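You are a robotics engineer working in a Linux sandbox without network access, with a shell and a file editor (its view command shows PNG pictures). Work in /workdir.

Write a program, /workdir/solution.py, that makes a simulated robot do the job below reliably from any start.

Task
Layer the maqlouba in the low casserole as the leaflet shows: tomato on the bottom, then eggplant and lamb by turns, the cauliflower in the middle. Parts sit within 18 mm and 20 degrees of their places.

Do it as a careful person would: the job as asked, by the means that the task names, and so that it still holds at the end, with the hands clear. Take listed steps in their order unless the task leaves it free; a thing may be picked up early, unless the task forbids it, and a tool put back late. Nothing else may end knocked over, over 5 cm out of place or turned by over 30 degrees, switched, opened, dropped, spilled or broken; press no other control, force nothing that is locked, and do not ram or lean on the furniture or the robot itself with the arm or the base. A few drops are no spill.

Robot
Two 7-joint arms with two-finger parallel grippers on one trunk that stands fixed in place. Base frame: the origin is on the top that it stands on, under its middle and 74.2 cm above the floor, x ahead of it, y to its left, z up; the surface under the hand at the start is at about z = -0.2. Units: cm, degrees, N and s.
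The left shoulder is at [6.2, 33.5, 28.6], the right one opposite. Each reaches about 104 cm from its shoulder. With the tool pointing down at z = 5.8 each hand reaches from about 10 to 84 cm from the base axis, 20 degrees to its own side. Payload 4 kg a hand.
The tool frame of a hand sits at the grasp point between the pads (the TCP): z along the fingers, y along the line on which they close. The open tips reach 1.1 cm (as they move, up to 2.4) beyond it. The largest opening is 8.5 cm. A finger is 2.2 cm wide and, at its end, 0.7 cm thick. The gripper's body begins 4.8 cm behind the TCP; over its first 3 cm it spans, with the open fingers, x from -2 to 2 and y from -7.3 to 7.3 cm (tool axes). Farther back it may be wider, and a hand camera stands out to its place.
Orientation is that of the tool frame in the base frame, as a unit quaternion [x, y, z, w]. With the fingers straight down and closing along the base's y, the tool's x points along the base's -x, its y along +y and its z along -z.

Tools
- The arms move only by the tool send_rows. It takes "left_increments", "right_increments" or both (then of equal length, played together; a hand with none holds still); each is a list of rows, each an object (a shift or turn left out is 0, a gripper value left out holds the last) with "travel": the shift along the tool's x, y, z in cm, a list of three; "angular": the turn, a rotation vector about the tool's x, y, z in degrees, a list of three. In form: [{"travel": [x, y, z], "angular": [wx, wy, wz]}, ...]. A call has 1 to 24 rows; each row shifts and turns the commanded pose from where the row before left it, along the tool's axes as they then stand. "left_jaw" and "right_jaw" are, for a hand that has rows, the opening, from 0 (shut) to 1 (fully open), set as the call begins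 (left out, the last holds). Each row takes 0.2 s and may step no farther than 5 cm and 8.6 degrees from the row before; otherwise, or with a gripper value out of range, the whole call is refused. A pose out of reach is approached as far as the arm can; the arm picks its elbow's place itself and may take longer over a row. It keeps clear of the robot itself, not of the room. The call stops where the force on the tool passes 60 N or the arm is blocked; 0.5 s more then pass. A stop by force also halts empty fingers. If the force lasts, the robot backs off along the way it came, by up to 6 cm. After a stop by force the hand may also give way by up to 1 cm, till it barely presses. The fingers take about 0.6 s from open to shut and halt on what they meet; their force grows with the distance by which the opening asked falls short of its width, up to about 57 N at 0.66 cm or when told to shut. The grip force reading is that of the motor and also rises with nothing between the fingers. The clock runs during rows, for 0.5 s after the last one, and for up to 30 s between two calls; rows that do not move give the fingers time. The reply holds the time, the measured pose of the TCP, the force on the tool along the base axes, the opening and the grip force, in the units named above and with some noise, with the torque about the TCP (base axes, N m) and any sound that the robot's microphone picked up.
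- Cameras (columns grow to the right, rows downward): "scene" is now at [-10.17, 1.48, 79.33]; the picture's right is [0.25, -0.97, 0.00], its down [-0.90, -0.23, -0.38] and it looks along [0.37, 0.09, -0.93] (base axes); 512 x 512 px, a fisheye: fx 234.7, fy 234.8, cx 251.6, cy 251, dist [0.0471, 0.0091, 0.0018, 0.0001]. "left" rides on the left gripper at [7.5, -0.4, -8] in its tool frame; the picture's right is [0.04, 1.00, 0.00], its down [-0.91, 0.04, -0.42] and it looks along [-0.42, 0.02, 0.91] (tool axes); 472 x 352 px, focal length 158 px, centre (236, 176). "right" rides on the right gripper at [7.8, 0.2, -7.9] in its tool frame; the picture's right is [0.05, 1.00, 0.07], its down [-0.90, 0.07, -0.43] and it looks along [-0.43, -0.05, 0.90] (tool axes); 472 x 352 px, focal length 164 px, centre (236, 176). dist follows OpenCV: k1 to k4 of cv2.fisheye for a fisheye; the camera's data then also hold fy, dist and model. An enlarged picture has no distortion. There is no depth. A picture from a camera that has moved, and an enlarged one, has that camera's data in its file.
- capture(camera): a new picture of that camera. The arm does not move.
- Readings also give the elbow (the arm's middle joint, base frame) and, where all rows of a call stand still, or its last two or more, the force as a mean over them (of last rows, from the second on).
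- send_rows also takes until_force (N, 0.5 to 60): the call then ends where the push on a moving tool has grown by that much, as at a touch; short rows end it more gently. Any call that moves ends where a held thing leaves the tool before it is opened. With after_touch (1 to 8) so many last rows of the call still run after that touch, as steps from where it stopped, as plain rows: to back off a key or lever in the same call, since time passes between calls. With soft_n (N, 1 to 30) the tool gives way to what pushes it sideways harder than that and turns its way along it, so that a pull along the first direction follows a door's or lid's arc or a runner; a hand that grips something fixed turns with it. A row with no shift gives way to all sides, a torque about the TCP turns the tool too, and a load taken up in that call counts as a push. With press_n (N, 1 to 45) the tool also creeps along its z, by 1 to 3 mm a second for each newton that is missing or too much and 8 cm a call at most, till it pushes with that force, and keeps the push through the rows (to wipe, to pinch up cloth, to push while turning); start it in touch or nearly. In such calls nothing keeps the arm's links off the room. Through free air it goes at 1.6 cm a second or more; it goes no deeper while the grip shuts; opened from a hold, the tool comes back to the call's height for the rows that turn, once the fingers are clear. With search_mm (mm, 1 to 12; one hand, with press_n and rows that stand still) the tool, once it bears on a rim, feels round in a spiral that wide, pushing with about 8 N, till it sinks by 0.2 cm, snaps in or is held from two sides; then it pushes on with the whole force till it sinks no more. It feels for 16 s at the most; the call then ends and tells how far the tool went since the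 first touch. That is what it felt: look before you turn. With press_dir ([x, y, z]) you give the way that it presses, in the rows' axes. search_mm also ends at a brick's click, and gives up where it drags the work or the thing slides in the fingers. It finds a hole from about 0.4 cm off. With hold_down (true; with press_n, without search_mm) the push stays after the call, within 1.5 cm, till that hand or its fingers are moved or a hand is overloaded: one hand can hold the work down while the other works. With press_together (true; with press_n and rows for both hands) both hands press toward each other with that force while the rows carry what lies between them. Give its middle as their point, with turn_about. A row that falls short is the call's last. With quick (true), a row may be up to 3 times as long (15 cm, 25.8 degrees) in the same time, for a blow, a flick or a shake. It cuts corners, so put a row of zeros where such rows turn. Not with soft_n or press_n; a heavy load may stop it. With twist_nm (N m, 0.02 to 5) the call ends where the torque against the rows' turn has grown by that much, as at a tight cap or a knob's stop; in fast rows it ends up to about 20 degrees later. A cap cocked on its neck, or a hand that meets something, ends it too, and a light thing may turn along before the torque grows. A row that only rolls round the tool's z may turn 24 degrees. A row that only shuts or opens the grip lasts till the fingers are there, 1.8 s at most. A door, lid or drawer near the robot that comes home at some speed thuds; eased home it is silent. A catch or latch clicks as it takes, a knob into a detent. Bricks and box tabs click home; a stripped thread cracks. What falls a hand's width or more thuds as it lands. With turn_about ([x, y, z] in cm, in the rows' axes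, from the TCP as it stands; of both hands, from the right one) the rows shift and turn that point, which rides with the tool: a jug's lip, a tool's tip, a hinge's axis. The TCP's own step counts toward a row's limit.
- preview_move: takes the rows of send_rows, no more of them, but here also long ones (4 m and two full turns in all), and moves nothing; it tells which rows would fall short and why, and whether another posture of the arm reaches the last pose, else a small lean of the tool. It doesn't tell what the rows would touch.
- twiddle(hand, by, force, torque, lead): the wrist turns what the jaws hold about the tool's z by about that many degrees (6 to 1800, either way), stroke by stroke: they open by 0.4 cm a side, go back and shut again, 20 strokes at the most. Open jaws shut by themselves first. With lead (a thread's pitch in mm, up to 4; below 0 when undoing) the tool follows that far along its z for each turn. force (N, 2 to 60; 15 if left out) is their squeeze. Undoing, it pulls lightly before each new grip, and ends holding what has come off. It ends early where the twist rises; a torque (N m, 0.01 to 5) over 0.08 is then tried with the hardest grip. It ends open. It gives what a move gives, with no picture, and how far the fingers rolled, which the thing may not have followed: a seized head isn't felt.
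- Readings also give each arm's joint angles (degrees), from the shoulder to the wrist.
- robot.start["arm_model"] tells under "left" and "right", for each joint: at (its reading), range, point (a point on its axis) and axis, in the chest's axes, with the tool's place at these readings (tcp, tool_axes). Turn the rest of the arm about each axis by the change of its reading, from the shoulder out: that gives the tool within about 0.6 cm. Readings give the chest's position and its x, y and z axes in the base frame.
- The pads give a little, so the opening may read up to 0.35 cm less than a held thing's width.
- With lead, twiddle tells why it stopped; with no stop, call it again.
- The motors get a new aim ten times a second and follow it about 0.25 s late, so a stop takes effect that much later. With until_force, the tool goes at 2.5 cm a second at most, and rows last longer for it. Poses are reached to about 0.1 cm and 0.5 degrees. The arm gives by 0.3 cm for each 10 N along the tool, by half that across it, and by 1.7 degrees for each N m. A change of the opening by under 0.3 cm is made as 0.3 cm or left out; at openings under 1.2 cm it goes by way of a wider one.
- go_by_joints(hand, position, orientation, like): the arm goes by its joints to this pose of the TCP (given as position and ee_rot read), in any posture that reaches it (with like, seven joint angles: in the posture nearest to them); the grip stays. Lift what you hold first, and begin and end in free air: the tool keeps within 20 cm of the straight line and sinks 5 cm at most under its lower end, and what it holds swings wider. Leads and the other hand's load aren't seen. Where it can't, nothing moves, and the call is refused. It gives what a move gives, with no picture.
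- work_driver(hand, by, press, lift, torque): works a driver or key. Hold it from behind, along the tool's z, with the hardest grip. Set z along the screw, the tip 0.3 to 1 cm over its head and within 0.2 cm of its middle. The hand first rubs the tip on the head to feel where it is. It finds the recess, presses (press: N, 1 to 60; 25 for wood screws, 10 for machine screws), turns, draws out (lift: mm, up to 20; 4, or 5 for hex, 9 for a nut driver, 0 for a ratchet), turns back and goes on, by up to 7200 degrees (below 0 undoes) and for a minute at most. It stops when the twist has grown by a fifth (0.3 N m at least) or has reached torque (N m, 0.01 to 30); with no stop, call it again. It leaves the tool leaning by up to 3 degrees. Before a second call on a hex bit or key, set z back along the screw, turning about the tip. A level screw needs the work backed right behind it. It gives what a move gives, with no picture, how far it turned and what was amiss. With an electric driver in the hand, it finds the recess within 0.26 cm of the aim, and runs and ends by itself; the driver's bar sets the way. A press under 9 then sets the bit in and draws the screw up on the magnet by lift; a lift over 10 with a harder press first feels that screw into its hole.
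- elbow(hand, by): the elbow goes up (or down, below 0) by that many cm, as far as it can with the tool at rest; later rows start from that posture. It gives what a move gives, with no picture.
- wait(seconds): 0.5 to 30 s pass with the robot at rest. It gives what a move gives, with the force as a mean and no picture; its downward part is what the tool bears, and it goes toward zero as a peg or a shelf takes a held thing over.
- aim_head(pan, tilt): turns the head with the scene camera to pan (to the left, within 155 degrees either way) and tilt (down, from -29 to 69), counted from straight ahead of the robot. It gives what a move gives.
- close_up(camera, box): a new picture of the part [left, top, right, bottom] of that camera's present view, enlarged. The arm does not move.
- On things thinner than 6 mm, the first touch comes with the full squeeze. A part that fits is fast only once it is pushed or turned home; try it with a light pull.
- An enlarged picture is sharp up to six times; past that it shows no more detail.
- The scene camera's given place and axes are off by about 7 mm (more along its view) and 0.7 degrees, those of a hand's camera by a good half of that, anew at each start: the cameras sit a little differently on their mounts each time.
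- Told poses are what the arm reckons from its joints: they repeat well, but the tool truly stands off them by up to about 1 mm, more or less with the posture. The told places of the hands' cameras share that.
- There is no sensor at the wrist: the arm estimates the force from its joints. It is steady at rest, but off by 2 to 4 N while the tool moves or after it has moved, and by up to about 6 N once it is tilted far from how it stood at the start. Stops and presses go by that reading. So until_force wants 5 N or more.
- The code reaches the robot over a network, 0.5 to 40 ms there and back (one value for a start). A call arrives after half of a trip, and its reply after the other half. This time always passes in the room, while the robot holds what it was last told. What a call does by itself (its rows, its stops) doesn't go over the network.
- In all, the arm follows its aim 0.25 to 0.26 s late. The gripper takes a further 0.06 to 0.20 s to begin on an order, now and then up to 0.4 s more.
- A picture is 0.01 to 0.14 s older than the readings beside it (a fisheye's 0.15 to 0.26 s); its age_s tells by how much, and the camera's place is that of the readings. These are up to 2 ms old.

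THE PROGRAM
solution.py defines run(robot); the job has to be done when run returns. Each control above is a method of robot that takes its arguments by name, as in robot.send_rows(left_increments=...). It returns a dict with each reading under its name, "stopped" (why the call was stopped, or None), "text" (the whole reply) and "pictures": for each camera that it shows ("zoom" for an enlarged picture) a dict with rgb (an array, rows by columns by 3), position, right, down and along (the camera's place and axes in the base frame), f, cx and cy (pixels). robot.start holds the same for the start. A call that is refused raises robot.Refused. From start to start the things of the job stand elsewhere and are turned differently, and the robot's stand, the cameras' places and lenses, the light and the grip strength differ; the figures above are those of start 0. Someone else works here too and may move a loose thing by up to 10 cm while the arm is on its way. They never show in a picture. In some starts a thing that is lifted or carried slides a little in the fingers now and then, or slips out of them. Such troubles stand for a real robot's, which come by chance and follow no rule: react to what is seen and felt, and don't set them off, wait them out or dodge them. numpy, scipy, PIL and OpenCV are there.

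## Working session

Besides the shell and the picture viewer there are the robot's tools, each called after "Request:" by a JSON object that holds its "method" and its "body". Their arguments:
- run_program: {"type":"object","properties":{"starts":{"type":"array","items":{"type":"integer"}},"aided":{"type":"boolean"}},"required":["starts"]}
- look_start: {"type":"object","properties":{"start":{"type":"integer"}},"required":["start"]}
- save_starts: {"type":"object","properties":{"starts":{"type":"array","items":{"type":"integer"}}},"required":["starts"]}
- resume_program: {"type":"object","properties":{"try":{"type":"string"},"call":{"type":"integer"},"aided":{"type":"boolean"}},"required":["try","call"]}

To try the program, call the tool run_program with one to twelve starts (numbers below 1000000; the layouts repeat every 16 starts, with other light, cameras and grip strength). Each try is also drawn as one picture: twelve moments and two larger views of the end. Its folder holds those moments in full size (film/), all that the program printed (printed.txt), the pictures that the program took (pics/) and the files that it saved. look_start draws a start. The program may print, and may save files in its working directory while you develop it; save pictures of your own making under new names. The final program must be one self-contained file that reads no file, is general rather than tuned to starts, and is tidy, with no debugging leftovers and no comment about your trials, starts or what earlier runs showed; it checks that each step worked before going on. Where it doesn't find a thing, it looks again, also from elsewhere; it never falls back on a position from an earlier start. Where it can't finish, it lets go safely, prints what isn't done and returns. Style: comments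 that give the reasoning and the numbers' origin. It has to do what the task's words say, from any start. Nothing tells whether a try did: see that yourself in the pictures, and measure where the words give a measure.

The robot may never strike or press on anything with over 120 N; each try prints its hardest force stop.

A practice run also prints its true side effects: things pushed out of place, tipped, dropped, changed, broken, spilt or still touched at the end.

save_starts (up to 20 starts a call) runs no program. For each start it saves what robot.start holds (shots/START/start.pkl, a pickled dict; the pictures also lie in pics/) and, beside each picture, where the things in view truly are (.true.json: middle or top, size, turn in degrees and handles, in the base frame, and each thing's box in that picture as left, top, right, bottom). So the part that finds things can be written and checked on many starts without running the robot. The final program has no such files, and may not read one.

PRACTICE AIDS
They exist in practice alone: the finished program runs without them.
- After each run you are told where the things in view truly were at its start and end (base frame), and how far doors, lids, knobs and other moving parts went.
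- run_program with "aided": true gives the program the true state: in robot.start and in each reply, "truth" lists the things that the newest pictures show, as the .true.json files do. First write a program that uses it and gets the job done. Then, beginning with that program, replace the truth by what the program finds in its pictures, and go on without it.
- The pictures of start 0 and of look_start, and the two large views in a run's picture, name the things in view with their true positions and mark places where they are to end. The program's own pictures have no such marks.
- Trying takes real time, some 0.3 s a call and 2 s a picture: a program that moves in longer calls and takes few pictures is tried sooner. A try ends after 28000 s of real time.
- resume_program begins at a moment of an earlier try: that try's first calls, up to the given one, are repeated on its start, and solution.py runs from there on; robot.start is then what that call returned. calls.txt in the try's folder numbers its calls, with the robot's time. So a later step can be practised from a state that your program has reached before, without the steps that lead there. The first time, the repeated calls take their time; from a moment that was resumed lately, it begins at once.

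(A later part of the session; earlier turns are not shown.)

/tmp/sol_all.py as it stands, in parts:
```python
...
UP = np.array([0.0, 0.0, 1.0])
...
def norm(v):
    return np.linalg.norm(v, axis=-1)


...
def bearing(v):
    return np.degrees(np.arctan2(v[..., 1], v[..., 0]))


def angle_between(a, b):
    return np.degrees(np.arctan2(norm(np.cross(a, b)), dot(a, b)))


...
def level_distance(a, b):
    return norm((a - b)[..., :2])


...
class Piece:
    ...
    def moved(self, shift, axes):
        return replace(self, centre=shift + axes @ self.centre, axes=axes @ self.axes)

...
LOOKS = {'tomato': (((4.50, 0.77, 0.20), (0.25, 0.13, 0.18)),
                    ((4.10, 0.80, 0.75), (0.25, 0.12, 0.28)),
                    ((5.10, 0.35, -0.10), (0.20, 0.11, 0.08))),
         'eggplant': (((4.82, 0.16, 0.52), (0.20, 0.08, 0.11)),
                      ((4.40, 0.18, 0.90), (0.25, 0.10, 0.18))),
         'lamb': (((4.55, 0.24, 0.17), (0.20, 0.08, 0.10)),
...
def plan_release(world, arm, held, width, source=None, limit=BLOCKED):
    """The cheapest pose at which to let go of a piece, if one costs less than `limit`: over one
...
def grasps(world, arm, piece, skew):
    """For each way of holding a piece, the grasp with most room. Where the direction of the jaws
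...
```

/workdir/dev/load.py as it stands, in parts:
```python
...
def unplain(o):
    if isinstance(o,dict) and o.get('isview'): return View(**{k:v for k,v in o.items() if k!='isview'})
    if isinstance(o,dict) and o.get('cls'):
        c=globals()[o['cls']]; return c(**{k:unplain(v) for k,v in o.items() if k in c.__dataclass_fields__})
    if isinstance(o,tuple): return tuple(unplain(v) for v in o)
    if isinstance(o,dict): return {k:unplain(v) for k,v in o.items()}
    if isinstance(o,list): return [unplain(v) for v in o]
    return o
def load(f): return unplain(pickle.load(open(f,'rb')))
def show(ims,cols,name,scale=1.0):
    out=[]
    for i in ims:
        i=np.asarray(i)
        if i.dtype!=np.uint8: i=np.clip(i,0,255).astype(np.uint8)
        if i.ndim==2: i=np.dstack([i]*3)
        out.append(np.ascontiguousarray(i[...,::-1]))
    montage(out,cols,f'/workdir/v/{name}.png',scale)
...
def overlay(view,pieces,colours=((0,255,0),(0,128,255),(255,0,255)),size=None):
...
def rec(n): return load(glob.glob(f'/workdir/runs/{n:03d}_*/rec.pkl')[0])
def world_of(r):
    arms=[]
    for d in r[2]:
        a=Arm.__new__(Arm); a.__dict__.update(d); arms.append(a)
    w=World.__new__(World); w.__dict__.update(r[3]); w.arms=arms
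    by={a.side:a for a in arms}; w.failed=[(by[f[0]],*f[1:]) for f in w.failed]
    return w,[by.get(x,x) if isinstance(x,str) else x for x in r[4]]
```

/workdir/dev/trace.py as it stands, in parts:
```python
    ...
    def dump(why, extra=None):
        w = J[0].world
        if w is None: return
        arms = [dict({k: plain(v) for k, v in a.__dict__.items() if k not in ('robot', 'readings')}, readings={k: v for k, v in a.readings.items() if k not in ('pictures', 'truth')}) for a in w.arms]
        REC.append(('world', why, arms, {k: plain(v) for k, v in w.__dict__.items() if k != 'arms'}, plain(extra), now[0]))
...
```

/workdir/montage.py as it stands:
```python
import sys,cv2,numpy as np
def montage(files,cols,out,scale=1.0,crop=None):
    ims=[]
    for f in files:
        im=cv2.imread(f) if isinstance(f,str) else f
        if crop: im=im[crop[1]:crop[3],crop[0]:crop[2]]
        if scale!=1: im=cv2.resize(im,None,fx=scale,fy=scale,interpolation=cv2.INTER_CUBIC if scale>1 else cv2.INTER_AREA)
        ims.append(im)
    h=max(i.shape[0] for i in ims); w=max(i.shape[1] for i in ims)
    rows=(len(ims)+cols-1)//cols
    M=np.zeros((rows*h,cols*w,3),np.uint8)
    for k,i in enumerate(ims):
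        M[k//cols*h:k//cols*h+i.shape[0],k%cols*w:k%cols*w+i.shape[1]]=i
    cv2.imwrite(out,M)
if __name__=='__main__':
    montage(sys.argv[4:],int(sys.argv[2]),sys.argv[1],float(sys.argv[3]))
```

```bash
cd /workdir && python dev/sum.py 52 '*' 40
```

```text
== 052_start149
436s in lay_down>travel fly right 47
436s ~stopped in row 7 (right hand): the held thing left the tool.
436s hand d[0.31 0.17 0.53] r[-0. -1. 0.] toma [ 19.6 -17.71 11.67] t11 s0.64 err [ 0. -0.01 0.17] T10 w-0.39 F1.3
707s grasp c7.23 w4.9 o6.7 lean8 dir-42 held[-0. -0. 1.02] j[14. 26. 65.]
707s release c13.67 [37.13 25.84 4.28] lean69 j[ 21. 98. 153.]
707s release c13.96 [37.33 25.95 4.12] lean68 j[ 21. 99. 154.]
707s touched, left 1.61 [ 2.9 -3.7 5.1]
707s in lay_down left 87
707s ~the lamb met something on its way down.
707s release c15.52 [37.34 25.84 3.76] lean67 j[ 21. 97. 154.]
707s touched, left 1.86 [ 2.8 -3. 4.7]
707s in lay_down left 90
707s ~the lamb met something on its way down.
707s release c17.41 [37.33 25.88 3.77] lean66 j[ 21. 96. 154.]
707s touched, left 1.76 [ 2.7 -2.1 5.8]
707s in lay_down left 93
707s ~the lamb met something on its way down.
707s release c19.70 [37.27 25.89 3.78] lean66 j[ 21. 96. 154.]
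707s touched, left 1.69 [ 3. -3.2 5.1]
707s in lay_down left 96
707s ~the lamb met something on its way down.
707s release c22.28 [37.31 25.81 3.78] lean66 j[ 20. 96. 154.]
707s touched, left 1.65 [ 2.3 -3.1 4.4]
707s in lay_down left 99
707s ~the lamb met something on its way down.
707s release c14.05 [38.81 33.42 3.39] lean66 j[ 43. 75. 156.]
707s release c13.80 [38.82 33.46 3.37] lean66 j[ 44. 75. 156.]
947s hand d[ 0.07 -0.01 0. ] r[-0. 0. 0.] caul [34.72 -4.91 12.51] t0 s0.32 err [0.32 0.29 0.41] T1 w-0.10 F1.0
947s hand d[-0.09 0.03 0. ] r[-0. 0. -0.] caul [34.65 -5.06 5.04] t0 s0.32 err [0.35 0.14 0.44] T1 w-0.10 F1.2
29 lines; ez [0.01 0.31]   review 2 t0.2/47 t0.2/23 t0.3/37 t0.2/30 t0.4/31 e0.4/76 e0.3/68 e0.2/64 l0.3/54 l0.6/49 l0.2/46 t0.2/23 c0.4/61 t0.2/23  
== 052_start152
169s SPIKE? [(5.36, 0.0)]
267s SPIKE? [(5.17, 0.8)]
267s in pick right 25
267s ~stopped in row 1 (right hand): the held thing left the tool.
322s SPIKE? [(5.4, 0.9)]
322s in pick right 33
322s ~stopped in row 1 (right hand): the held thing left the tool.
603s hand d[0.16 0.01 0.02] r[-1. 2. 0.] lamb [50.91 21.57 11.97] t2 s0.28 err [ 0.11 -0.13 0.27] T13 w-0.12 F1.7
603s hand d[ 0.35 -0.05 0.04] r[2. 1. 0.] lamb [38.61 -8.73 11.99] t2 s0.37 err [ 0.11 -0.03 0.09] T13 w-0.12 F1.3
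603s hand d[-0.2 0.14 -0.02] r[1. 1. 2.] lamb [38.19 -9.12 4.83] t2 s0.33 err [-0.01 -0.12 0.03] T12 w-0.12 F1.7
657s hand d[-0.44 -0.08 0.07] r[ 1. -1. -0.] lamb [29.7 33.66 12.14] t1 s0.14 err [ 0. 0.26 11.04] T0 w-0.19 F0.1
657s in lay_down left 84
657s ~the lamb isn't in the fingers.
716s hand d[-0.43 -0.08 0.01] r[ 1. -0. -0.] lamb [29.72 33.72 12.18] t1 s0.17 err [-0.08 0.32 11.08] T0 w-0.17 F0.1
716s in lay_down left 88
716s ~the lamb isn't in the fingers.
772s in pick left 91
772s ~stopped in row 3 (left hand): the held thing left the tool.
772s hand d[-0.14 0.07 0.09] r[ 1. -1. -0.] lamb [29.89 33.14 11.99] t1 s0.11 err [ 0.19 -0.26 10.89] T0 w-0.23 F0.0
772s in lay_down left 93
772s ~the lamb isn't in the fingers.
833s in pick left 96
833s ~stopped in row 3 (left hand): the held thing left the tool.
833s hand d[-0.24 0.08 0.02] r[ 2. -0. 0.] lamb [29.76 33.48 12.1 ] t1 s0.18 err [ 0.06 -0.02 11. ] T0 w-0.26 F0.0
833s in lay_down left 98
833s ~the lamb isn't in the fingers.
987s review 2 lamb [39.41 0.81 3.31] t0 s0.45 err [-0.19 -0.39 0.51] T0
27 lines; ez [0.01 0.21]   review 2 t0.2/58 t0.2/22 t0.2/22 t0.2/29 t0.2/25 e0.1/63 e0.2/65 e0.3/56 l0.3/52 l0.2/57 t0.2/25 l0.6/44 c0.1/60 t0.2/25  
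== 052_start154
410s grasp c5.44 w5.0 o6.8 lean23 dir51 held[0.85 0. 1.88] j[-18. 43. 140.]
410s hand d[-0.2 -0.09 -0.03] r[-0. 1. 0.] toma [ 38.47 -23.27 11.25] t11 s0.59 err [ 0.67 -0.17 0.35] T10 w-0.27 F1.0
410s hand d[-0. -0.05 -0. ] r[-0. -0. 0.] toma [ 38.61 -23.33 3.26] t10 s0.60 err [ 0.71 -0.23 0.36] T9 w-0.27 F1.6
510s hand d[-0.47 -0.42 0.48] r[ 0. -3. 0.] eggp [ 69.45 -30.81 10.97] t3 s0.49 err [-0.15 -0.41 -0.43] T0 w-0.06 F1.2
510s hand d[ 0.27 -0.08 -0.54] r[-0. 2. 0.] eggp [ 49.99 -19.61 11.5 ] t2 s0.62 err [-0.01 0.09 0.1 ] T3 w-0.06 F1.7
551s hand d[ 0.69 -0.16 -0.29] r[ 0. -1. -0.] eggp [ 44.55 -28.2 11.2 ] t1 s0.71 err [-0.05 0.1 0.1 ] T1 w-0.06 F1.9
551s hand d[ 0.7 -0.2 -0.29] r[ 0. -1. -0.] eggp [ 44.51 -28.22 3.98] t1 s0.76 err [-0.09 0.08 0.08] T1 w-0.06 F1.4
654s hand d[ 0.69 0.14 -0.03] r[-1. 1. -0.] lamb [ 39.98 -25.12 11.46] t1 s0.46 err [-0.02 -0.02 0.06] T2 w-0.10 F1.9
711s hand d[0.32 0.46 0.59] r[-0. 44. 14.] lamb [ 49.18 -25.41 10.6 ] t44 s0.47 err [ 0.28 -0.01 -0.6 ] T1 w-0.10 F2.0
711s release c7.36 [21.78 -3.21 4.66] lean50 j[47. 59. -3.]
711s hand d[-0.16 -0.32 -0.01] r[ 0. -1. -1.] lamb [20.25 -2.2 11.41] t9 s0.32 err [ 0.25 0.1 -0.39] T35 w-0.10 F2.3
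711s release c6.40 [21.75 -3.51 4.51] lean49 j[46. 58. -4.]
711s hand d[-0.16 0.06 0.06] r[ 0. -1. -1.] lamb [20.08 -2.52 4.94] t9 s0.30 err [ 0.18 0.18 -0.26] T34 w-0.10 F1.7
757s hand d[ 0.37 -0.08 0.13] r[-1. 1. 1.] lamb [ 49.5 -24.99 11.36] t1 s0.22 err [ 0.4 -0.39 -0.04] T0 w-0.10 F1.4
757s hand d[ 0.37 -0.09 0.11] r[-1. 1. 1.] lamb [ 49.49 -24.99 4.71] t1 s0.25 err [ 0.39 -0.39 0.01] T0 w-0.10 F1.9
809s hand d[ 0.59 -0.11 0. ] r[ 0. -0. 0.] caul [ 44.48 -22.45 11.75] t0 s0.26 err [0.08 0.15 0.15] T0 w-0.10 F1.6
809s hand d[ 1.66 0.03 -0. ] r[0. 0. 0.] caul [ 44.14 -21.43 5.11] t0 s0.27 err [-0.16 1.27 0.31] T1 w-0.10 F2.0
809s in lay_down right 107
809s ~the cauliflower has slid in the fingers.
809s hand d[ 1.15 0.02 -0. ] r[-0. -0. 0.] caul [ 43.64 -20.4 12.04] t0 s0.22 err [-0.66 2.3 0.34] T0 w-0.10 F1.7
809s release c4.50 [ 43.65 -23.48 4.98] lean13 j[-3. 48. 8.]
809s hand d[ 0.12 -0.06 0. ] r[0. 0. 0.] caul [ 44.93 -22.81 11.31] t20 s0.07 err [ 1.93 0.69 -0.29] T20 w-0.10 F1.4
809s release c4.18 [ 43.65 -23.48 4.98] lean13 j[-3. 48. 8.]
809s hand d[-1.89 0.01 0. ] r[-0. -0. -0.] caul [ 43.21 -23.75 5.7 ] t20 s0.23 err [ 0.21 -0.15 0.1 ] T20 w-0.10 F1.2
809s review 2 c1.9/63!
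809s review 3 c1.9/63!
809s grasp None
809s in pick right 114
809s ~no grasp of the cauliflower has room.
809s grasp None
809s in pick right 115
809s ~no grasp of the cauliflower has room.
809s grasp None
809s in pick right 116
809s ~no grasp of the cauliflower has room.
809s grasp None
809s in pick right 117
809s ~no grasp of the cauliflower has room.
809s grasp None
809s in pick left 118
66 lines; ez [0.02 0.14]   review 3 t0.2/40 t0.1/31 t0.1/28 t0.2/37 t0.4/32 t1.0/28 e0.2/65 e0.2/57 e0.6/62 l0.1/43 l0.3/42 l0.9/46 c1.9/63! t0.2/23  
== 052_start156
204s hand d[ 0.07 -0.04 -0. ] r[-0. 2. 0.] toma [ 56.84 -27.47 11.99] t2 s0.75 err [-0.06 0.03 -0.01] T0 w-0.17 F0.2
605s hand d[ 0.48 -0.17 -0.09] r[ 0. -1. -0.] lamb [26.79 29.62 11.06] t1 s0.12 err [ 0.49 -0.38 8.46] T0 w-0.13 F0.0
605s in lay_down left 75
605s ~the lamb isn't in the fingers.
834s grasp c5.34 w3.8 o5.6 lean22 dir-89 held[ 0.56 -0. 2.55] j[ 4. 36. -3.]
834s hand d[-0.61 0.37 0.56] r[ 1. 1. 14.] lamb [35.99 -3.72 10.78] t5 s0.38 err [ 0.59 -0.02 0.08] T2 w-0.10 F2.9
834s release c6.59 [35.03 25.05 5.6 ] lean25 j[ 31. 41. -14.]
834s release c5.87 [35.44 25.4 5.51] lean24 j[ 18. 49. -20.]
926s hand d[0.07 0.43 0.47] r[-2. -1. 1.] lamb [35.06 -3.94 11.74] t2 s0.42 err [ 0.36 -0.04 -0.26] T2 w-0.10 F2.6
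998s hand d[-0.25 -0.04 0. ] r[ 0. -0. 0.] caul [15.05 32.82 12.52] t0 s0.14 err [-0.25 -0.48 0.02] T0 w-0.10 F2.6
998s release c3.75 [31.98 -0.14 4.96] lean18 j[ 4. 59. -9.]
11 lines; ez [-0.12  0.16]   review 2 t0.4/47 t0.2/26 t0.5/32 t0.6/31 e0.3/66 e0.4/58 e0.2/70 l0.2/53 l0.4/51 t0.3/23 l0.6/45 t0.4/25 c0.6/62 t0.3/49  
```

```bash
cd /workdir && sed -n 1,85p src/d_see.py; ls -d runs/04[3-9]_* runs/05*_* | tr '\n' ' '; ls runs/*/rec.pkl | wc -l; nproc; free -g | head -2
```

```text
# --------------------------------------------------------------------------------------------
# Seeing: things are found by laying their outlines on the edges in pictures
# --------------------------------------------------------------------------------------------
RIM_SEEN = 0.25     # the rim's support is about 0.6 in full view; other things reach 0.15


def tones(rgb):
    """Log brightness and the log ratios red/green and green/blue. Shade and exposure shift only
    the first; the added 12 keeps the grain of dark parts small."""
    red, green, blue = np.moveaxis(np.log(rgb.astype(np.float32) + 12), -1, 0)
    return np.stack([(red + green + blue) / 3, red - green, green - blue], axis=-1)


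def edge_field(rgb, blur, faint=0.12):
    """Edges as complex numbers whose angle is twice that of the edge's normal. Their size is 1/2
    for a step in tone of `faint` and at most 1, so a whole faint outline beats part of a strong
    one, and grain averages out. Colour counts double, since shadows hardly change it."""
    image = cv2.GaussianBlur(tones(rgb) * np.float32([1, 2, 2]), (0, 0), blur)
    down, right = np.gradient(image, axis=(0, 1))
    steps = ((right + 1j * down) * 2.5 * np.hypot(blur, 1)) ** 2
    peak = ndimage.maximum_filter(np.abs(steps).sum(axis=-1), 2 * int(blur + 1) + 1)
    return (steps.sum(axis=-1) / (peak + faint ** 2)).astype(np.complex64)


def fine_pattern(edges):
    """A view's details of 0.1 to 0.5 cm, such as seeds, at one contrast in glare and shade."""
    def blur(image, length):
        return cv2.GaussianBlur(image, (0, 0), length * edges.pixels_per_cm)

    brightness = tones(edges.view.rgb)[..., 0]
    details = blur(brightness, 0.06) - blur(brightness, 0.2)
    return details / np.sqrt(blur(details ** 2, 0.4) + 1e-5)


class Edges:
    """The edges in a view, smoothed by `blur` (in cm at the distance of `point`)."""

    def __init__(self, view, point, blur):
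        self.view = view
        self.pixels_per_cm = view.focal / norm(point - view.position)
        self.field = edge_field(view.rgb, max(blur * self.pixels_per_cm, 0.7))
        self.field[[0, -1]] = self.field[:, [0, -1]] = 0

    def project(self, line):
        """The middles and normals of the stretches of a line, in the picture."""
        pixels = self.view.project(line)
        return ((pixels[..., 1:, :] + pixels[..., :-1, :]) / 2,
                unit(np.diff(pixels, axis=-2))[..., ::-1] * [1, -1])

    def strength(self, pixels, normals, order=0):
        found = ndimage.map_coordinates(self.field, [pixels[..., 1], pixels[..., 0]], order=order)
        return (found * (normals[..., 0] - 1j * normals[..., 1]) ** 2).real

    def support(self, lines):
        """From about 0 to 1: how well each of many lines lies on edges."""
        return self.strength(*self.project(lines)).mean(axis=-1)

    def snap(self, line, reach):
        """For each stretch of a line: the best edge within `reach`, its normal and strength."""
        pixels, normals = self.project(line)
        shares = np.linspace(-1, 1, 41)
        across = pixels[:, None] + shares[:, None] * normals[:, None] * reach * self.pixels_per_cm
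        strength = self.strength(across, normals[:, None], order=1)
        # Nearer edges are preferred; the mean over the peak places the edge between pixels.
        best = np.argmax(strength * (1 - 0.4 * shares ** 2), axis=1)
        peak = np.maximum(strength[np.arange(len(best)), best], 0)
        close = np.abs(shares - shares[best, None]) * reach * self.pixels_per_cm < 2
        weights = close * (np.maximum(strength - 0.6 * peak[:, None], 0) + 1e-9)
        found = np.einsum('ij,ijk->ik', weights, across) / weights.sum(axis=1)[:, None]
        return found, normals, peak


def softened(misfit):
    """Squared, this grows only with the logarithm beyond 1, so that stray edges count little."""
    return np.sign(misfit) * np.sqrt(np.log1p(misfit ** 2))


def find_rim(view, pot, span, scale_span):
    """The casserole within `span` of a guess, at the guess's height, and how well it matches.
    First the rim is sought as one blurred ring, then by its outer and inner edge."""
    for blur, step, widths in ((0.3, 0.5, (0.5,)), (0.05, 0.1, (0, 1))):
        edges = Edges(view, pot.rim, blur)
        x, y, growth = grid(around(span, step), around(span, step),
                            around(scale_span, step / RIM_RADIUS))
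        rims, scales = pot.rim + np.column_stack([x, y, 0 * x]), pot.scale + growth
runs/043_start103 runs/043_start108 runs/043_start109 runs/043_start110 runs/043_start111 runs/043_start112 runs/044_start103 runs/044_start108 runs/044_start109 runs/044_start111 runs/044_start112 runs/045_start103 runs/045_start108 runs/045_start111 runs/045_start112 runs/045_start48 runs/046_start124 runs/046_start125 runs/046_start126 runs/046_start127 runs/046_start128 runs/046_start129 runs/046_start130 runs/046_start131 runs/046_start132 runs/046_start133 runs/046_start134 runs/046_start135 runs/047_start136 runs/047_start137 runs/047_start138 runs/047_start139 runs/047_start140 runs/047_start141 runs/047_start142 runs/047_start143 runs/047_start144 runs/047_start145 runs/047_start146 runs/047_start147 runs/048_start142 runs/048_start144 runs/049_start110 runs/049_start128 runs/049_start129 runs/049_start137 runs/049_start139 runs/049_start142 runs/049_start144 runs/049_start48 runs/050_start132 runs/050_start143 runs/050_start144 runs/051_start148 runs/051_start149 runs/051_start150 runs/051_start151 runs/051_start152 runs/051_start153 runs/051_start154 runs/051_start155 runs/051_start156 runs/051_start157 runs/051_start158 runs/051_start159 runs/052_start149 runs/052_start152 runs/052_start154 runs/052_start156 101
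2
               total        used        free      shared  buff/cache   available
Mem:               3           0           3           0           0           3
```

```bash
cd /workdir && cat > /tmp/t1.py <<'E'
import sys; sys.path.insert(0,'dev')
from load import *
R=load('runs/052_start154/rec.pkl')
H=[(i,r) for i,r in enumerate(R) if r[0]=='hand']
ims=[]
for i,r in H:
    (v,),h,res,p,a,sq=r[1]
    if h.kind=='cauliflower' or (h.kind=='lamb' and res.tilt>-1 and len(ims)<99 and i in range(84,94)):
        ims.append(overlay(v,[h,res],size=330)); print(i,h.kind,res.score)
show(ims,5,'a')
E
python /tmp/t1.py
```

```text
84 lamb 0.41111880564955045
86 lamb 0.3848803623156545
90 lamb 0.44296068386673093
91 lamb 0.4734203121275517
92 lamb 0.3223316300491097
93 lamb 0.30150994881403537
103 cauliflower 0.15165576485298737
104 cauliflower 0.25982580747295303
106 cauliflower 0.2703062899206766
108 cauliflower 0.21561344449639475
109 cauliflower 0.0743953244090984
111 cauliflower 0.22693225542608855
```

View /workdir/v/a.png

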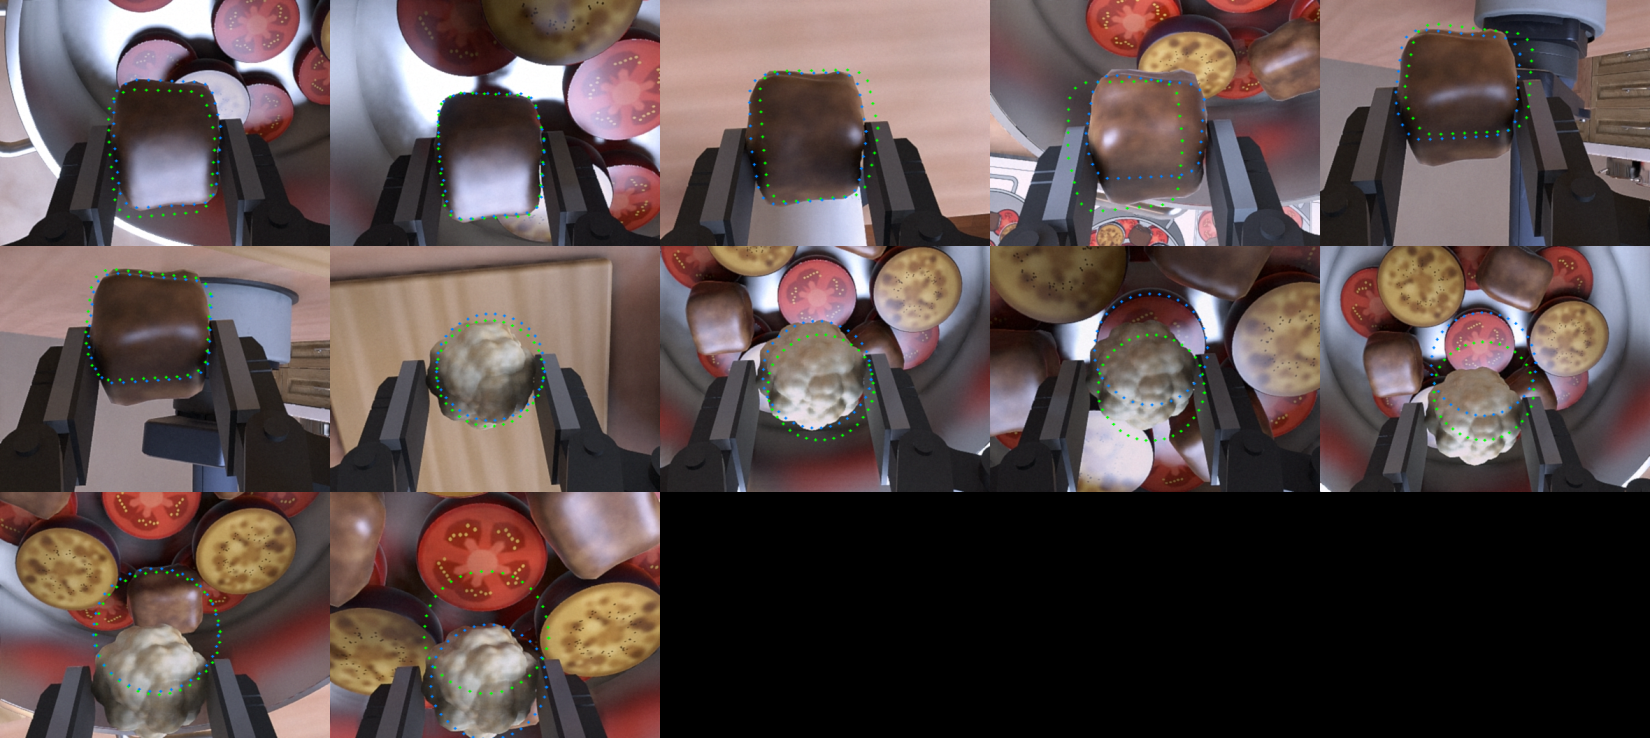

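```bash
cd /workdir && cat > /tmp/t2.py <<'E'
import sys; sys.path.insert(0,'dev')
from load import *
import gc
rows=[]
for f in sorted(glob.glob('runs/0[345]*_*/rec.pkl')):
    try: R=pickle.load(open(f,'rb'))
    except Exception as e: continue
    first=None
    for i,r in enumerate(R):
        if r[0]=='near': first=None
        if r[0]!='hand' or not r[2]: continue
        try: (v,),h,res,p,a,sq=unplain(r[1])
        except Exception: continue
        if first is None: first=h; n=0
        c=[t for t in r[2] if t['name'].startswith(h.kind)]
        if not c: continue
        w=h.moved(p,a); t=min(c,key=lambda t:norm(w.centre-t['centre']))
        tc=(np.array(t['centre'])-p)@a
        n+=1
        if norm(tc-first.centre)<3.2: rows.append((f,i,n,h.kind,tc-first.centre,res.centre-tc,res.centre-h.centre,res.score,first.centre))
    del R; gc.collect()
pickle.dump(rows,open('/tmp/handrows.pkl','wb'))
for k in LOOKS:
    d=np.array([r[4] for r in rows if r[3]==k]); e=np.array([r[5] for r in rows if r[3]==k]); ch=np.array([r[6] for r in rows if r[3]==k])
    print(k,len(d),'true slide pct',np.percentile(norm(d),[50,90,97,99,100]),'x range',d[:,0].min().round(2),d[:,0].max().round(2),'err',np.percentile(norm(e),[50,90,97,99,100]),'changes>0.5',(norm(ch)>.5).sum())
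for r in rows:
    if norm(r[5])>0.8: print(r[0][5:-8],r[1],r[2],r[3],'slide',r[4],'err',r[5],'chg',r[6],round(r[7],2))
E
python /tmp/t2.py
```

```text
tomato 990 true slide pct [0.19 0.36 0.6  0.93 1.82] x range -1.5 0.73 err [0.21 0.32 0.41 0.56 2.03] changes>0.5 11
eggplant 414 true slide pct [0.19 0.38 0.9  1.06 2.05] x range -1.96 0.79 err [0.24 0.36 0.41 0.45 0.61] changes>0.5 13
lamb 445 true slide pct [0.19 0.43 0.64 1.   1.28] x range -1.0 1.27 err [0.15 0.3  0.54 0.92 1.19] changes>0.5 17
cauliflower 209 true slide pct [0.26 0.54 0.75 0.91 1.04] x range -0.72 0.77 err [0.21 0.53 0.76 1.29 2.42] changes>0.5 9
039_start13 23 1 tomato slide [-1.26 -0.12  1.05] err [ 0.74  0.16 -0.84] chg [-0.52  0.04  0.21] 0.21
039_start13 24 2 tomato slide [-1.46  0.18  1.06] err [ 1.14 -0.2  -1.67] chg [-0.33 -0.03 -0.61] 0.42
043_start112 137 1 cauliflower slide [ 0.35 -0.18  0.77] err [-0.54  0.13 -0.77] chg [-0.19 -0.06  0.  ] 0.22
043_start112 139 3 cauliflower slide [0.3  0.39 0.78] err [ 0.26 -0.32 -0.78] chg [ 0.1  -0.05 -0.  ] 0.48
044_start109 124 2 cauliflower slide [0.77 0.01 0.7 ] err [ 0.41  0.04 -0.7 ] chg [0.96 0.07 0.  ] 0.3
045_start103 96 1 lamb slide [0.48 0.08 1.08] err [ 0.2  -0.05 -1.07] chg [0.68 0.03 0.01] 0.38
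045_start103 97 2 lamb slide [0.33 0.11 1.  ] err [ 0.29 -0.04 -1.1 ] chg [-0.07  0.04 -0.11] 0.3
048_start144 77 2 lamb slide [ 1.27  0.08 -0.2 ] err [-1.18 -0.11  0.07] chg [ 0.08 -0.03 -0.13] 0.18
049_start48 110 5 lamb slide [-0.23  0.05  0.06] err [ 0.59 -0.1  -0.85] chg [-0.13  0.09 -0.09] 0.37
049_start48 111 6 lamb slide [-0.17  0.07  0.15] err [ 0.59 -0.18 -0.97] chg [ 0.07 -0.05 -0.04] 0.35
050_start132 49 3 tomato slide [-0.13  0.05  0.1 ] err [-1.78  0.04 -0.6 ] chg [-1.66  0.06 -0.51] 0.34
052_start154 49 3 tomato slide [-0.56 -0.14  0.51] err [ 0.4   0.16 -0.71] chg [-0.   -0.05 -0.  ] 0.6
052_start154 106 3 cauliflower slide [ 0.42 -0.39  0.15] err [ 1.24  0.43 -0.15] chg [ 1.66  0.03 -0.  ] 0.27
052_start154 108 4 cauliflower slide [ 0.44 -0.39  0.03] err [ 2.37  0.44 -0.03] chg [ 1.15  0.02 -0.  ] 0.22
052_start154 109 5 cauliflower slide [-0.27 -0.28  0.15] err [ 2.04  0.25 -0.15] chg [ 0.12 -0.06  0.  ] 0.07
```

```bash
cd /workdir && cat > /tmp/t3.py <<'E'
import sys; sys.path.insert(0,'dev')
from load import *
R=load('runs/052_start154/rec.pkl')
w,(arm,piece)=world_of(R[114])
piece=[p for p in w.inside if p.kind=='cauliflower'][0]
print(w.pot)
for p in w.inside:
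    o=p.centre-w.pot.floor; print(p.kind,o,round(norm(o[:2]),1),round(bearing(o)),round(p.tilt))
for g in sorted(grasps(w,arm,piece,0),key=lambda g:g.cost)[:5]: print(round(g.cost,1),g.opening,bearing(g.axes[:,1]).round(),angle_between(g.axes[:,2],-UP).round())
rv=[r for r in R if r[0]=='review'][-1]
show([overlay(v,[piece],size=500) for v in rv[1][1]],3,'a')
E
python /tmp/t3.py
```

```text
Pot(rim=array([ 44.85, -22.92,   7.53]), scale=np.float64(0.8988032264397521), far_handle=np.float64(31.75))
tomato [0.09 0.06 0.72] 0.1 36 0
tomato [ 6.26 -0.12  0.68] 6.3 -1 0
tomato [-3.09  5.53  0.59] 6.3 119 0
tomato [ 3.63 -5.15  0.7 ] 6.3 -55 1
tomato [2.86 6.   0.63] 6.6 65 0
tomato [-7.14 -0.15  0.65] 7.1 -179 1
eggplant [-5.08  2.61  1.88] 5.7 153 0
eggplant [5.01 3.27 1.9 ] 6.0 33 0
eggplant [-0.2  -5.38  1.92] 5.4 -92 0
lamb [-0.13  5.43  2.67] 5.4 91 0
lamb [-4.73 -3.07  2.74] 5.6 -147 0
lamb [ 4.31 -1.8   2.47] 4.7 -23 0
cauliflower [-1.71 -0.7   2.72] 1.9 -158 0
tomato [-3.2  -5.47  0.73] 6.3 -120 1
107.1 5.682829938219729 -90.0 15.0
107.4 5.682829938219729 90.0 15.0
206.2 5.682829938219729 130.0 8.0
207.4 5.682829938219729 150.0 38.0
207.6 5.682829938219729 50.0 52.0
```

View /workdir/v/a.png

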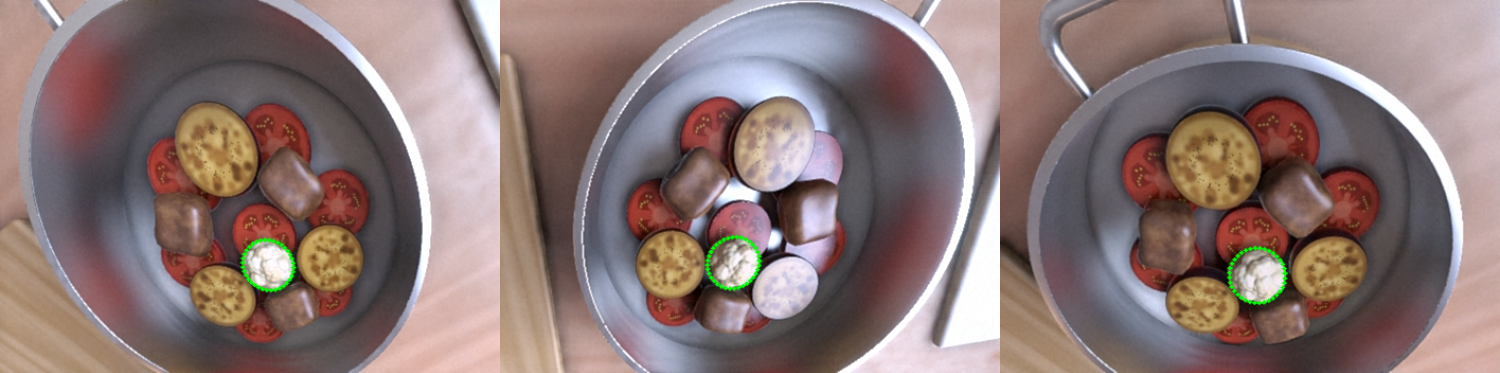

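```bash
cd /workdir && ls dev; grep -n "" runs/052_start154/calls.txt | tail -30 | cut -c1-150; grep -n "lamb" -A6 runs/052_start152/log.txt | grep -E "inspect|grasp|jaws" | sed -n 1,60p | cut -c1-150
```

```text
base.py
cal.pkl
col.npy
col.py
col2.pkl
col2.py
collect1.py
collect2.py
collect3.py
dropsim.py
ed.py
flo.pkl
flo9.pkl
grips.py
hand.py
kind.pkl
lamb.npy
lamb.pkl
lambstat.py
lambstat2.py
layouts.json
layouts.py
leaf.py
load.py
mont.py
prep.py
sill.pkl
spot1.py
sum.py
t_144.py
t_149.py
t_cal.py
t_cov.py
t_drop.py
t_face.py
t_fit.py
t_flo.py
t_flo10.py
t_flo11.py
t_flo12.py
t_flo13.py
t_flo2.py
t_flo3.py
t_flo4.py
t_flo5.py
t_flo6.py
t_flo7.py
t_flo8.py
t_flo9.py
t_hand.py
t_hand2.py
t_ident.py
t_jaw.py
t_kind.py
t_lamb.py
t_loose.py
t_near.py
t_ov.py
t_pot.py
t_prof.py
t_shape.py
t_sill.py
t_sill2.py
t_sill3.py
t_stats.py
t_stock.py
t_swing.py
t_swing2.py
t_swing3.py
t_tune.py
t_wall.py
tl.sh
trace.py
why.py
worlds.pkl
worlds.py
x_base.py
x_drop.py
x_dropjob.py
x_grip.py
x_grip2.py
x_grip3.py
x_grip4.py
x_grip5.py
x_jaw.py
515:515 826.4 s send_rows
516:516 827.5 s send_rows
517:517 827.5 s close_up
518:518 831.5 s send_rows
519:519 832.6 s elbow
520:520 832.6 s close_up
521:521 832.8 s capture
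522:522 833.5 s send_rows
523:523 835.0 s send_rows
524:524 835.0 s close_up
525:525 836.4 s send_rows
526:526 836.4 s close_up
527:527 840.9 s send_rows
528:528 840.9 s close_up
529:529 841.0 s capture
530:530 841.8 s send_rows
531:531 843.3 s send_rows
532:532 843.3 s close_up
533:533 846.0 s send_rows
534:534 847.1 s send_rows
535:535 848.8 s send_rows
536:536 851.0 s send_rows
537:537 851.0 s close_up
538:538 853.6 s send_rows
539:539 853.6 s close_up
540:540 861.8 s send_rows
541:541 861.8 s capture
542:542 864.7 s send_rows
543:543 864.7 s close_up
544:544 873.6 s send_rows
132:603s inspect left lamb [50.78 21.49  1.16] 2 -> lamb [50.78 21.48  1.19] t0 s0.60 ledge err [ 0.08 -0.12  0.09] T0
133-  grasp c1.83 w3.9 o5.7 lean15 dir-54 held[-0.   -0.    1.66] j[35. 23. 91.]
135-  jaws 3.80 -> 3.84 F0.3 [ 0.3 -0.5  1.9]
136-  jaws 3.76 -> 3.84 F0.0 [ 0.1 -0.7  1.8]
137-  jaws 3.71 -> 3.79 F1.4 [ 0.8 -0.9  1.7]
138-  jaws 3.68 -> 3.79 F2.2 [ 0.9 -0.8  1.7]
145:657s inspect left lamb [32.22 34.18  1.67] 2 -> lamb [29.79 33.22  1.23] t0 s0.49 ledge err [0.09 0.02 0.13] T0
146-  grasp c1.99 w4.8 o6.6 lean22 dir-158 held[0.   0.   1.64] j[ 33.  30. -14.]
148-  jaws 4.77 -> 4.84 F0.0 [ 0.1 -0.1  2.2]
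149-  jaws 4.72 -> 4.72 F0.0 [-0.2  0.   2.2]
150-  jaws 4.67 -> 4.68 F0.2 [0.3 0.  2.2]
151-  jaws 4.61 -> 4.68 F0.4 [0.  0.1 2.4]
157:716s inspect left lamb [29.79 33.22  1.67] 4 -> lamb [29.8  33.33  1.14] t0 s0.52 ledge err [ 0.1  -0.07  0.04] T0
158-  grasp c1.99 w4.8 o6.6 lean23 dir-157 held[0.   0.   1.64] j[ 33.  30. -14.]
160-  jaws 4.77 -> 4.80 F0.0 [0.  2.2 2.6]
161-  jaws 4.72 -> 4.72 F0.2 [-0.1  2.1  2.5]
162-  jaws 4.67 -> 4.72 F0.1 [-0.1  2.2  2.5]
163-  jaws 4.61 -> 4.68 F0.7 [1.2 1.9 2.9]
168:772s inspect left lamb [29.8  33.33  1.67] 4 -> lamb [29.81 33.35  1.16] t0 s0.51 ledge err [ 0.01 -0.05  0.06] T0
169-  grasp c1.99 w4.8 o6.6 lean22 dir-156 held[0.   0.   1.64] j[ 32.  31. -14.]
171-  jaws 4.77 -> 4.84 F0.1 [0.2 2.6 2.5]
172-  jaws 4.72 -> 4.72 F0.0 [-0.1  2.4  2.6]
173-  jaws 4.67 -> 4.72 F0.1 [0.1 2.5 2.5]
174-  jaws 4.61 -> 4.63 F0.5 [-0.2  2.7  2.8]
184:833s inspect left lamb [30.02 33.01  1.67] 4 -> lamb [29.81 33.36  1.18] t0 s0.54 ledge err [ 0.11 -0.04  0.08] T0
185-  grasp c1.99 w4.8 o6.6 lean23 dir-156 held[0.   0.   1.64] j[ 32.  31. -14.]
187-  jaws 4.77 -> 4.80 F0.0 [-1.3  0.8  0.9]
188-  jaws 4.72 -> 4.76 F1.5 [-1.4  0.9  0.9]
189-  jaws 4.68 -> 4.76 F0.9 [-1.4  0.9  1.2]
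190-  jaws 4.65 -> 4.76 F1.8 [-1.4  1.   0.9]
200:897s inspect left lamb [29.93 33.3   1.67] 4 -> lamb [29.72 33.43  1.14] t0 s0.55 ledge err [ 0.02 -0.07  0.04] T0
201-  grasp c1.99 w4.8 o6.6 lean23 dir-156 held[0.   0.   1.64] j[ 33.  30. -14.]
203-  jaws 4.77 -> 4.84 F0.1 [0.5 0.7 1.9]
204-  jaws 4.72 -> 4.76 F1.0 [0.4 0.8 2.1]
205-  jaws 4.68 -> 4.72 F1.7 [0.3 0.8 2.2]
206-  jaws 4.65 -> 4.72 F2.1 [0.5 0.8 2.1]
217:987s inspect left lamb [17.13 22.41  1.67] 4 -> lamb [16.84 22.69  1.11] t0 s0.49 err [ 0.04 -0.11  0.01] T0
218-  grasp c1.27 w3.9 o5.7 lean30 dir-88 held[ 0.22 -0.    1.77] j[-20.  33.   2.]
220-  jaws 3.80 -> 3.84 F0.3 [-1.2  0.4  2.2]
221-  jaws 3.76 -> 3.84 F1.1 [-1.2  0.3  2. ]
222-  jaws 3.73 -> 3.79 F1.9 [-1.3  0.3  2.1]
229-1037s inspect left caul [24.11 15.13  1.67] 2 -> caul [23.89 14.96  2.45] t0 s0.48 ledge err [-0.11 -0.14  0.05] T0
230-  grasp c0.25 w4.3 o6.1 lean15 dir-80 held[ 0.   -0.    1.28] j[-22.  28.  22.]
232-  jaws 4.21 -> 4.33 F1.3 [ 0.  -1.6  3. ]
233-  jaws 4.18 -> 4.28 F2.2 [-0.1 -1.5  3.2]
```

```bash
cd /workdir && sed -n 145,216p runs/052_start152/log.txt | cut -c1-130; cat dev/x_dropjob.py | head -50
```

```text
657s inspect left lamb [32.22 34.18  1.67] 2 -> lamb [29.79 33.22  1.23] t0 s0.49 ledge err [0.09 0.02 0.13] T0
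  grasp c1.99 w4.8 o6.6 lean22 dir-158 held[0.   0.   1.64] j[ 33.  30. -14.]
  near [-0.05 -0.11 -0.  ] s0.62
  jaws 4.77 -> 4.84 F0.0 [ 0.1 -0.1  2.2]
  jaws 4.72 -> 4.72 F0.0 [-0.2  0.   2.2]
  jaws 4.67 -> 4.68 F0.2 [0.3 0.  2.2]
  jaws 4.61 -> 4.68 F0.4 [0.  0.1 2.4]
  jaws 4.58 -> 4.63 F0.9 [-1.  -0.1  2.6]
  jaws 4.55 -> 4.61 F1.5 [-1.1 -0.4  2.2]
  hand d[-0.44 -0.08  0.07] r[ 1. -1. -0.] lamb [29.7  33.66 12.14] t1 s0.14 ledge err [ 0.    0.26 11.04] T0 w-0.19 F0.1
   in  lay_down left 84
Trying again: the lamb isn't in the fingers.
716s inspect left lamb [29.79 33.22  1.67] 4 -> lamb [29.8  33.33  1.14] t0 s0.52 ledge err [ 0.1  -0.07  0.04] T0
  grasp c1.99 w4.8 o6.6 lean23 dir-157 held[0.   0.   1.64] j[ 33.  30. -14.]
  near [-0.07 -0.04  0.  ] s0.61
  jaws 4.77 -> 4.80 F0.0 [0.  2.2 2.6]
  jaws 4.72 -> 4.72 F0.2 [-0.1  2.1  2.5]
  jaws 4.67 -> 4.72 F0.1 [-0.1  2.2  2.5]
  jaws 4.61 -> 4.68 F0.7 [1.2 1.9 2.9]
  jaws 4.58 -> 4.63 F2.2 [0.9 2.  3. ]
  hand d[-0.43 -0.08  0.01] r[ 1. -0. -0.] lamb [29.72 33.72 12.18] t1 s0.17 ledge err [-0.08  0.32 11.08] T0 w-0.17 F0.1
   in  lay_down left 88
Trying again: the lamb isn't in the fingers.
772s inspect left lamb [29.8  33.33  1.67] 4 -> lamb [29.81 33.35  1.16] t0 s0.51 ledge err [ 0.01 -0.05  0.06] T0
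  grasp c1.99 w4.8 o6.6 lean22 dir-156 held[0.   0.   1.64] j[ 32.  31. -14.]
  near [-0.01 -0.03  0.  ] s0.63
  jaws 4.77 -> 4.84 F0.1 [0.2 2.6 2.5]
  jaws 4.72 -> 4.72 F0.0 [-0.1  2.4  2.6]
  jaws 4.67 -> 4.72 F0.1 [0.1 2.5 2.5]
  jaws 4.61 -> 4.63 F0.5 [-0.2  2.7  2.8]
  jaws 4.56 -> 4.61 F1.3 [0.  2.4 2.9]
  jaws 4.53 -> 4.61 F1.7 [0.1 2.7 3. ]
  jaws 4.50 -> 4.61 F2.3 [-0.1  2.7  2.9]
   STOP stopped in row 3 (left hand): the held thing left the tool; the comman [(4.48, 0.2)]
   in  pick left 91
Trying again: stopped in row 3 (left hand): the held thing left the tool; the commanded pose is now the measured one.
  hand d[-0.14  0.07  0.09] r[ 1. -1. -0.] lamb [29.89 33.14 11.99] t1 s0.11 ledge err [ 0.19 -0.26 10.89] T0 w-0.23 F0.0
   in  lay_down left 93
Trying again: the lamb isn't in the fingers.
833s inspect left lamb [30.02 33.01  1.67] 4 -> lamb [29.81 33.36  1.18] t0 s0.54 ledge err [ 0.11 -0.04  0.08] T0
  grasp c1.99 w4.8 o6.6 lean23 dir-156 held[0.   0.   1.64] j[ 32.  31. -14.]
  near [-0.08 -0.06 -0.  ] s0.64
  jaws 4.77 -> 4.80 F0.0 [-1.3  0.8  0.9]
  jaws 4.72 -> 4.76 F1.5 [-1.4  0.9  0.9]
  jaws 4.68 -> 4.76 F0.9 [-1.4  0.9  1.2]
  jaws 4.65 -> 4.76 F1.8 [-1.4  1.   0.9]
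  jaws 4.62 -> 4.72 F2.0 [-1.3  0.9  1. ]
  jaws 4.59 -> 4.72 F2.1 [-1.6  0.9  0.8]
  jaws 4.55 -> 4.72 F2.8 [-1.6  0.9  1.2]
   STOP stopped in row 3 (left hand): the held thing left the tool; the comman [(4.56, 0.1)]
   in  pick left 96
Trying again: stopped in row 3 (left hand): the held thing left the tool; the commanded pose is now the measured one.
  hand d[-0.24  0.08  0.02] r[ 2. -0.  0.] lamb [29.76 33.48 12.1 ] t1 s0.18 ledge err [ 0.06 -0.02 11.  ] T0 w-0.26 F0.0
   in  lay_down left 98
Trying again: the lamb isn't in the fingers.
897s inspect left lamb [29.93 33.3   1.67] 4 -> lamb [29.72 33.43  1.14] t0 s0.55 ledge err [ 0.02 -0.07  0.04] T0
  grasp c1.99 w4.8 o6.6 lean23 dir-156 held[0.   0.   1.64] j[ 33.  30. -14.]
  near [-0.1   0.01  0.  ] s0.63
  jaws 4.77 -> 4.84 F0.1 [0.5 0.7 1.9]
  jaws 4.72 -> 4.76 F1.0 [0.4 0.8 2.1]
  jaws 4.68 -> 4.72 F1.7 [0.3 0.8 2.2]
  jaws 4.65 -> 4.72 F2.1 [0.5 0.8 2.1]
  jaws 4.62 -> 4.72 F2.6 [0.6 0.7 2. ]
  jaws 4.59 -> 4.72 F2.6 [0.4 0.7 1.9]
  jaws 4.55 -> 4.72 F2.8 [0.4 1.3 2.6]
  jaws 4.52 -> 4.68 F4.8 [0.6 1.  2.3]
  hand d[-0.01 -0.01  0.01] r[-1. -0. -1.] lamb [29.73 33.44 12.02] t0 s0.63 ledge err [ 0.03 -0.06  0.02] T0 w-0.10 F5.3
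  release c1.36 [29.32 -3.04  4.38] lean22 j[ 61.  23. -58.]
  hand d[-0.05 -0.08  0.06] r[ 1.  1. -1.] lamb [30.   -3.21 11.98] t2 s0.49 ledge err [-0.1  -0.01  0.08] T1 w-0.10 F4.9
  release c0.28 [29.22 -2.96  4.4 ] lean23 j[ 64.  24. -56.]
  hand d[ 0.05 -0.02 -0.03] r[ 0. -0.  0.] lamb [29.88 -3.13  4.86] t0 s0.21 ledge err [-0.12 -0.03  0.06] T1 w-0.10 F4.8
  review 2 t0.2/68 t0.2/45 t0.2/22 t0.2/26 t0.2/31 t0.1/46 e0.1/68 e0.2/60 e0.4/40 l0.3/47 l0.2/52 t0.2/25  | toma [41.28 -8.02  0

# practice only: let go of some pieces on their way, to exercise the recovery
_follow = Arm.follow
_todo = ['eggplant', 'lamb', 'cauliflower']
def _dropping(arm, poses, opening=None, **k):
    if arm.held is not None and arm.held.kind in _todo and len(poses) > 8 and 'fly' in [x.name for x in traceback.extract_stack()]:
        _todo.remove(arm.held.kind)
        n = int(np.random.default_rng(int(abs(arm.position[0]) * 1000)).uniform(0.25, 0.75) * len(poses))
        print('DROP', arm.held.kind, poses[n][0])
        return _follow(arm, poses[:n]) or _follow(arm, poses[n:], arm.held_width + 0.5)
    return _follow(arm, poses, opening, **k)
Arm.follow = _dropping
```

```bash
cd /workdir && cat > /tmp/t4.py <<'E'
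import sys; sys.path.insert(0,'dev')
from load import *
R=load('runs/052_start152/rec.pkl')
w,(arm,piece)=world_of(R[91]); arm.held=None
print(piece.centre,piece.ledge,[ (p.kind,p.centre,round(p.score,2)) for p in w.outside if level_distance(p.centre,piece.centre)<12], w.leaflet)
for arm in w.arms:
  for g in sorted(grasps(w,arm,piece,0),key=lambda g:g.cost)[:14]:
    r=plan_release(w,arm,g.held,g.width,piece)
    print(arm.side,round(g.cost,2),round(r.cost,2),'w',round(g.width,1),round(g.opening,1),bearing(g.axes[:,1]).round(),angle_between(g.axes[:,2],-UP).round(),g.held.centre)
E
python /tmp/t4.py
```

```text
[29.81 33.35  1.16] [ 0.53 -5.02  0.  ] [] Leaflet(foot=array([55.45, -4.6 , -0.4 ]), backward=np.int64(8))
left 1.37 0.99 w 4.8 6.6 -156.0 15.0 [0.   0.   1.52]
left 1.99 0.28 w 4.8 6.6 -156.0 22.0 [0.   0.   1.64]
left 2.96 0.77 w 3.9 5.7 -66.0 8.0 [0.   0.   1.53]
left 3.3 0.95 w 4.8 6.6 -156.0 30.0 [0.22 0.   1.63]
left 4.16 1.1 w 4.8 6.6 -156.0 37.0 [0.37 0.   1.59]
left 4.4 0.4 w 3.9 5.7 -66.0 8.0 [0.08 0.   2.43]
left 4.42 0.03 w 4.8 6.6 -156.0 15.0 [0.16 0.   2.41]
left 4.46 0.08 w 4.8 6.6 -156.0 22.0 [0.55 0.   2.39]
left 4.56 0.97 w 3.9 5.7 -66.0 15.0 [ 0.   -0.    1.66]
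left 4.9 0.13 w 4.8 6.6 -156.0 30.0 [0.81 0.   2.33]
left 5.46 0.21 w 4.8 6.6 -156.0 37.0 [0.98 0.   2.26]
left 5.9 0.52 w 3.9 5.7 -66.0 15.0 [0.16 0.   2.55]
left 6.52 0.29 w 4.8 6.6 -156.0 45.0 [1.11 0.   2.16]
left 7.41 1.44 w 3.9 5.7 -66.0 23.0 [0.   0.   1.78]
right 526.95 0.77 w 3.9 5.7 -66.0 8.0 [0.   0.   1.53]
right 527.52 0.77 w 3.9 5.7 114.0 8.0 [-0.   -0.    1.53]
right 542.72 0.4 w 3.9 5.7 -66.0 8.0 [0.08 0.   2.43]
right 543.29 0.4 w 3.9 5.7 114.0 8.0 [-0.08  0.    2.43]
right 544.36 1.57 w 4.8 6.6 24.0 8.0 [0.  0.  1.4]
right 545.0 1.54 w 4.8 6.6 -156.0 8.0 [-0.   0.   1.4]
right 562.53 0.01 w 4.8 6.6 24.0 8.0 [0.08 0.   2.3 ]
right 563.18 0.01 w 4.8 6.6 -156.0 8.0 [-0.08  0.    2.3 ]
right 1039.5 0.97 w 3.9 5.7 -66.0 15.0 [ 0.   -0.    1.66]
right 1040.09 1.02 w 3.9 5.7 114.0 15.0 [-0.    0.    1.66]
right 1065.69 0.52 w 3.9 5.7 -66.0 15.0 [0.16 0.   2.55]
right 1066.28 0.55 w 3.9 5.7 114.0 15.0 [-0.16  0.    2.55]
right 1087.68 1.01 w 4.8 6.6 24.0 15.0 [0.   0.   1.52]
right 1088.35 1.65 w 4.8 6.6 -156.0 15.0 [-0.    0.    1.52]
```

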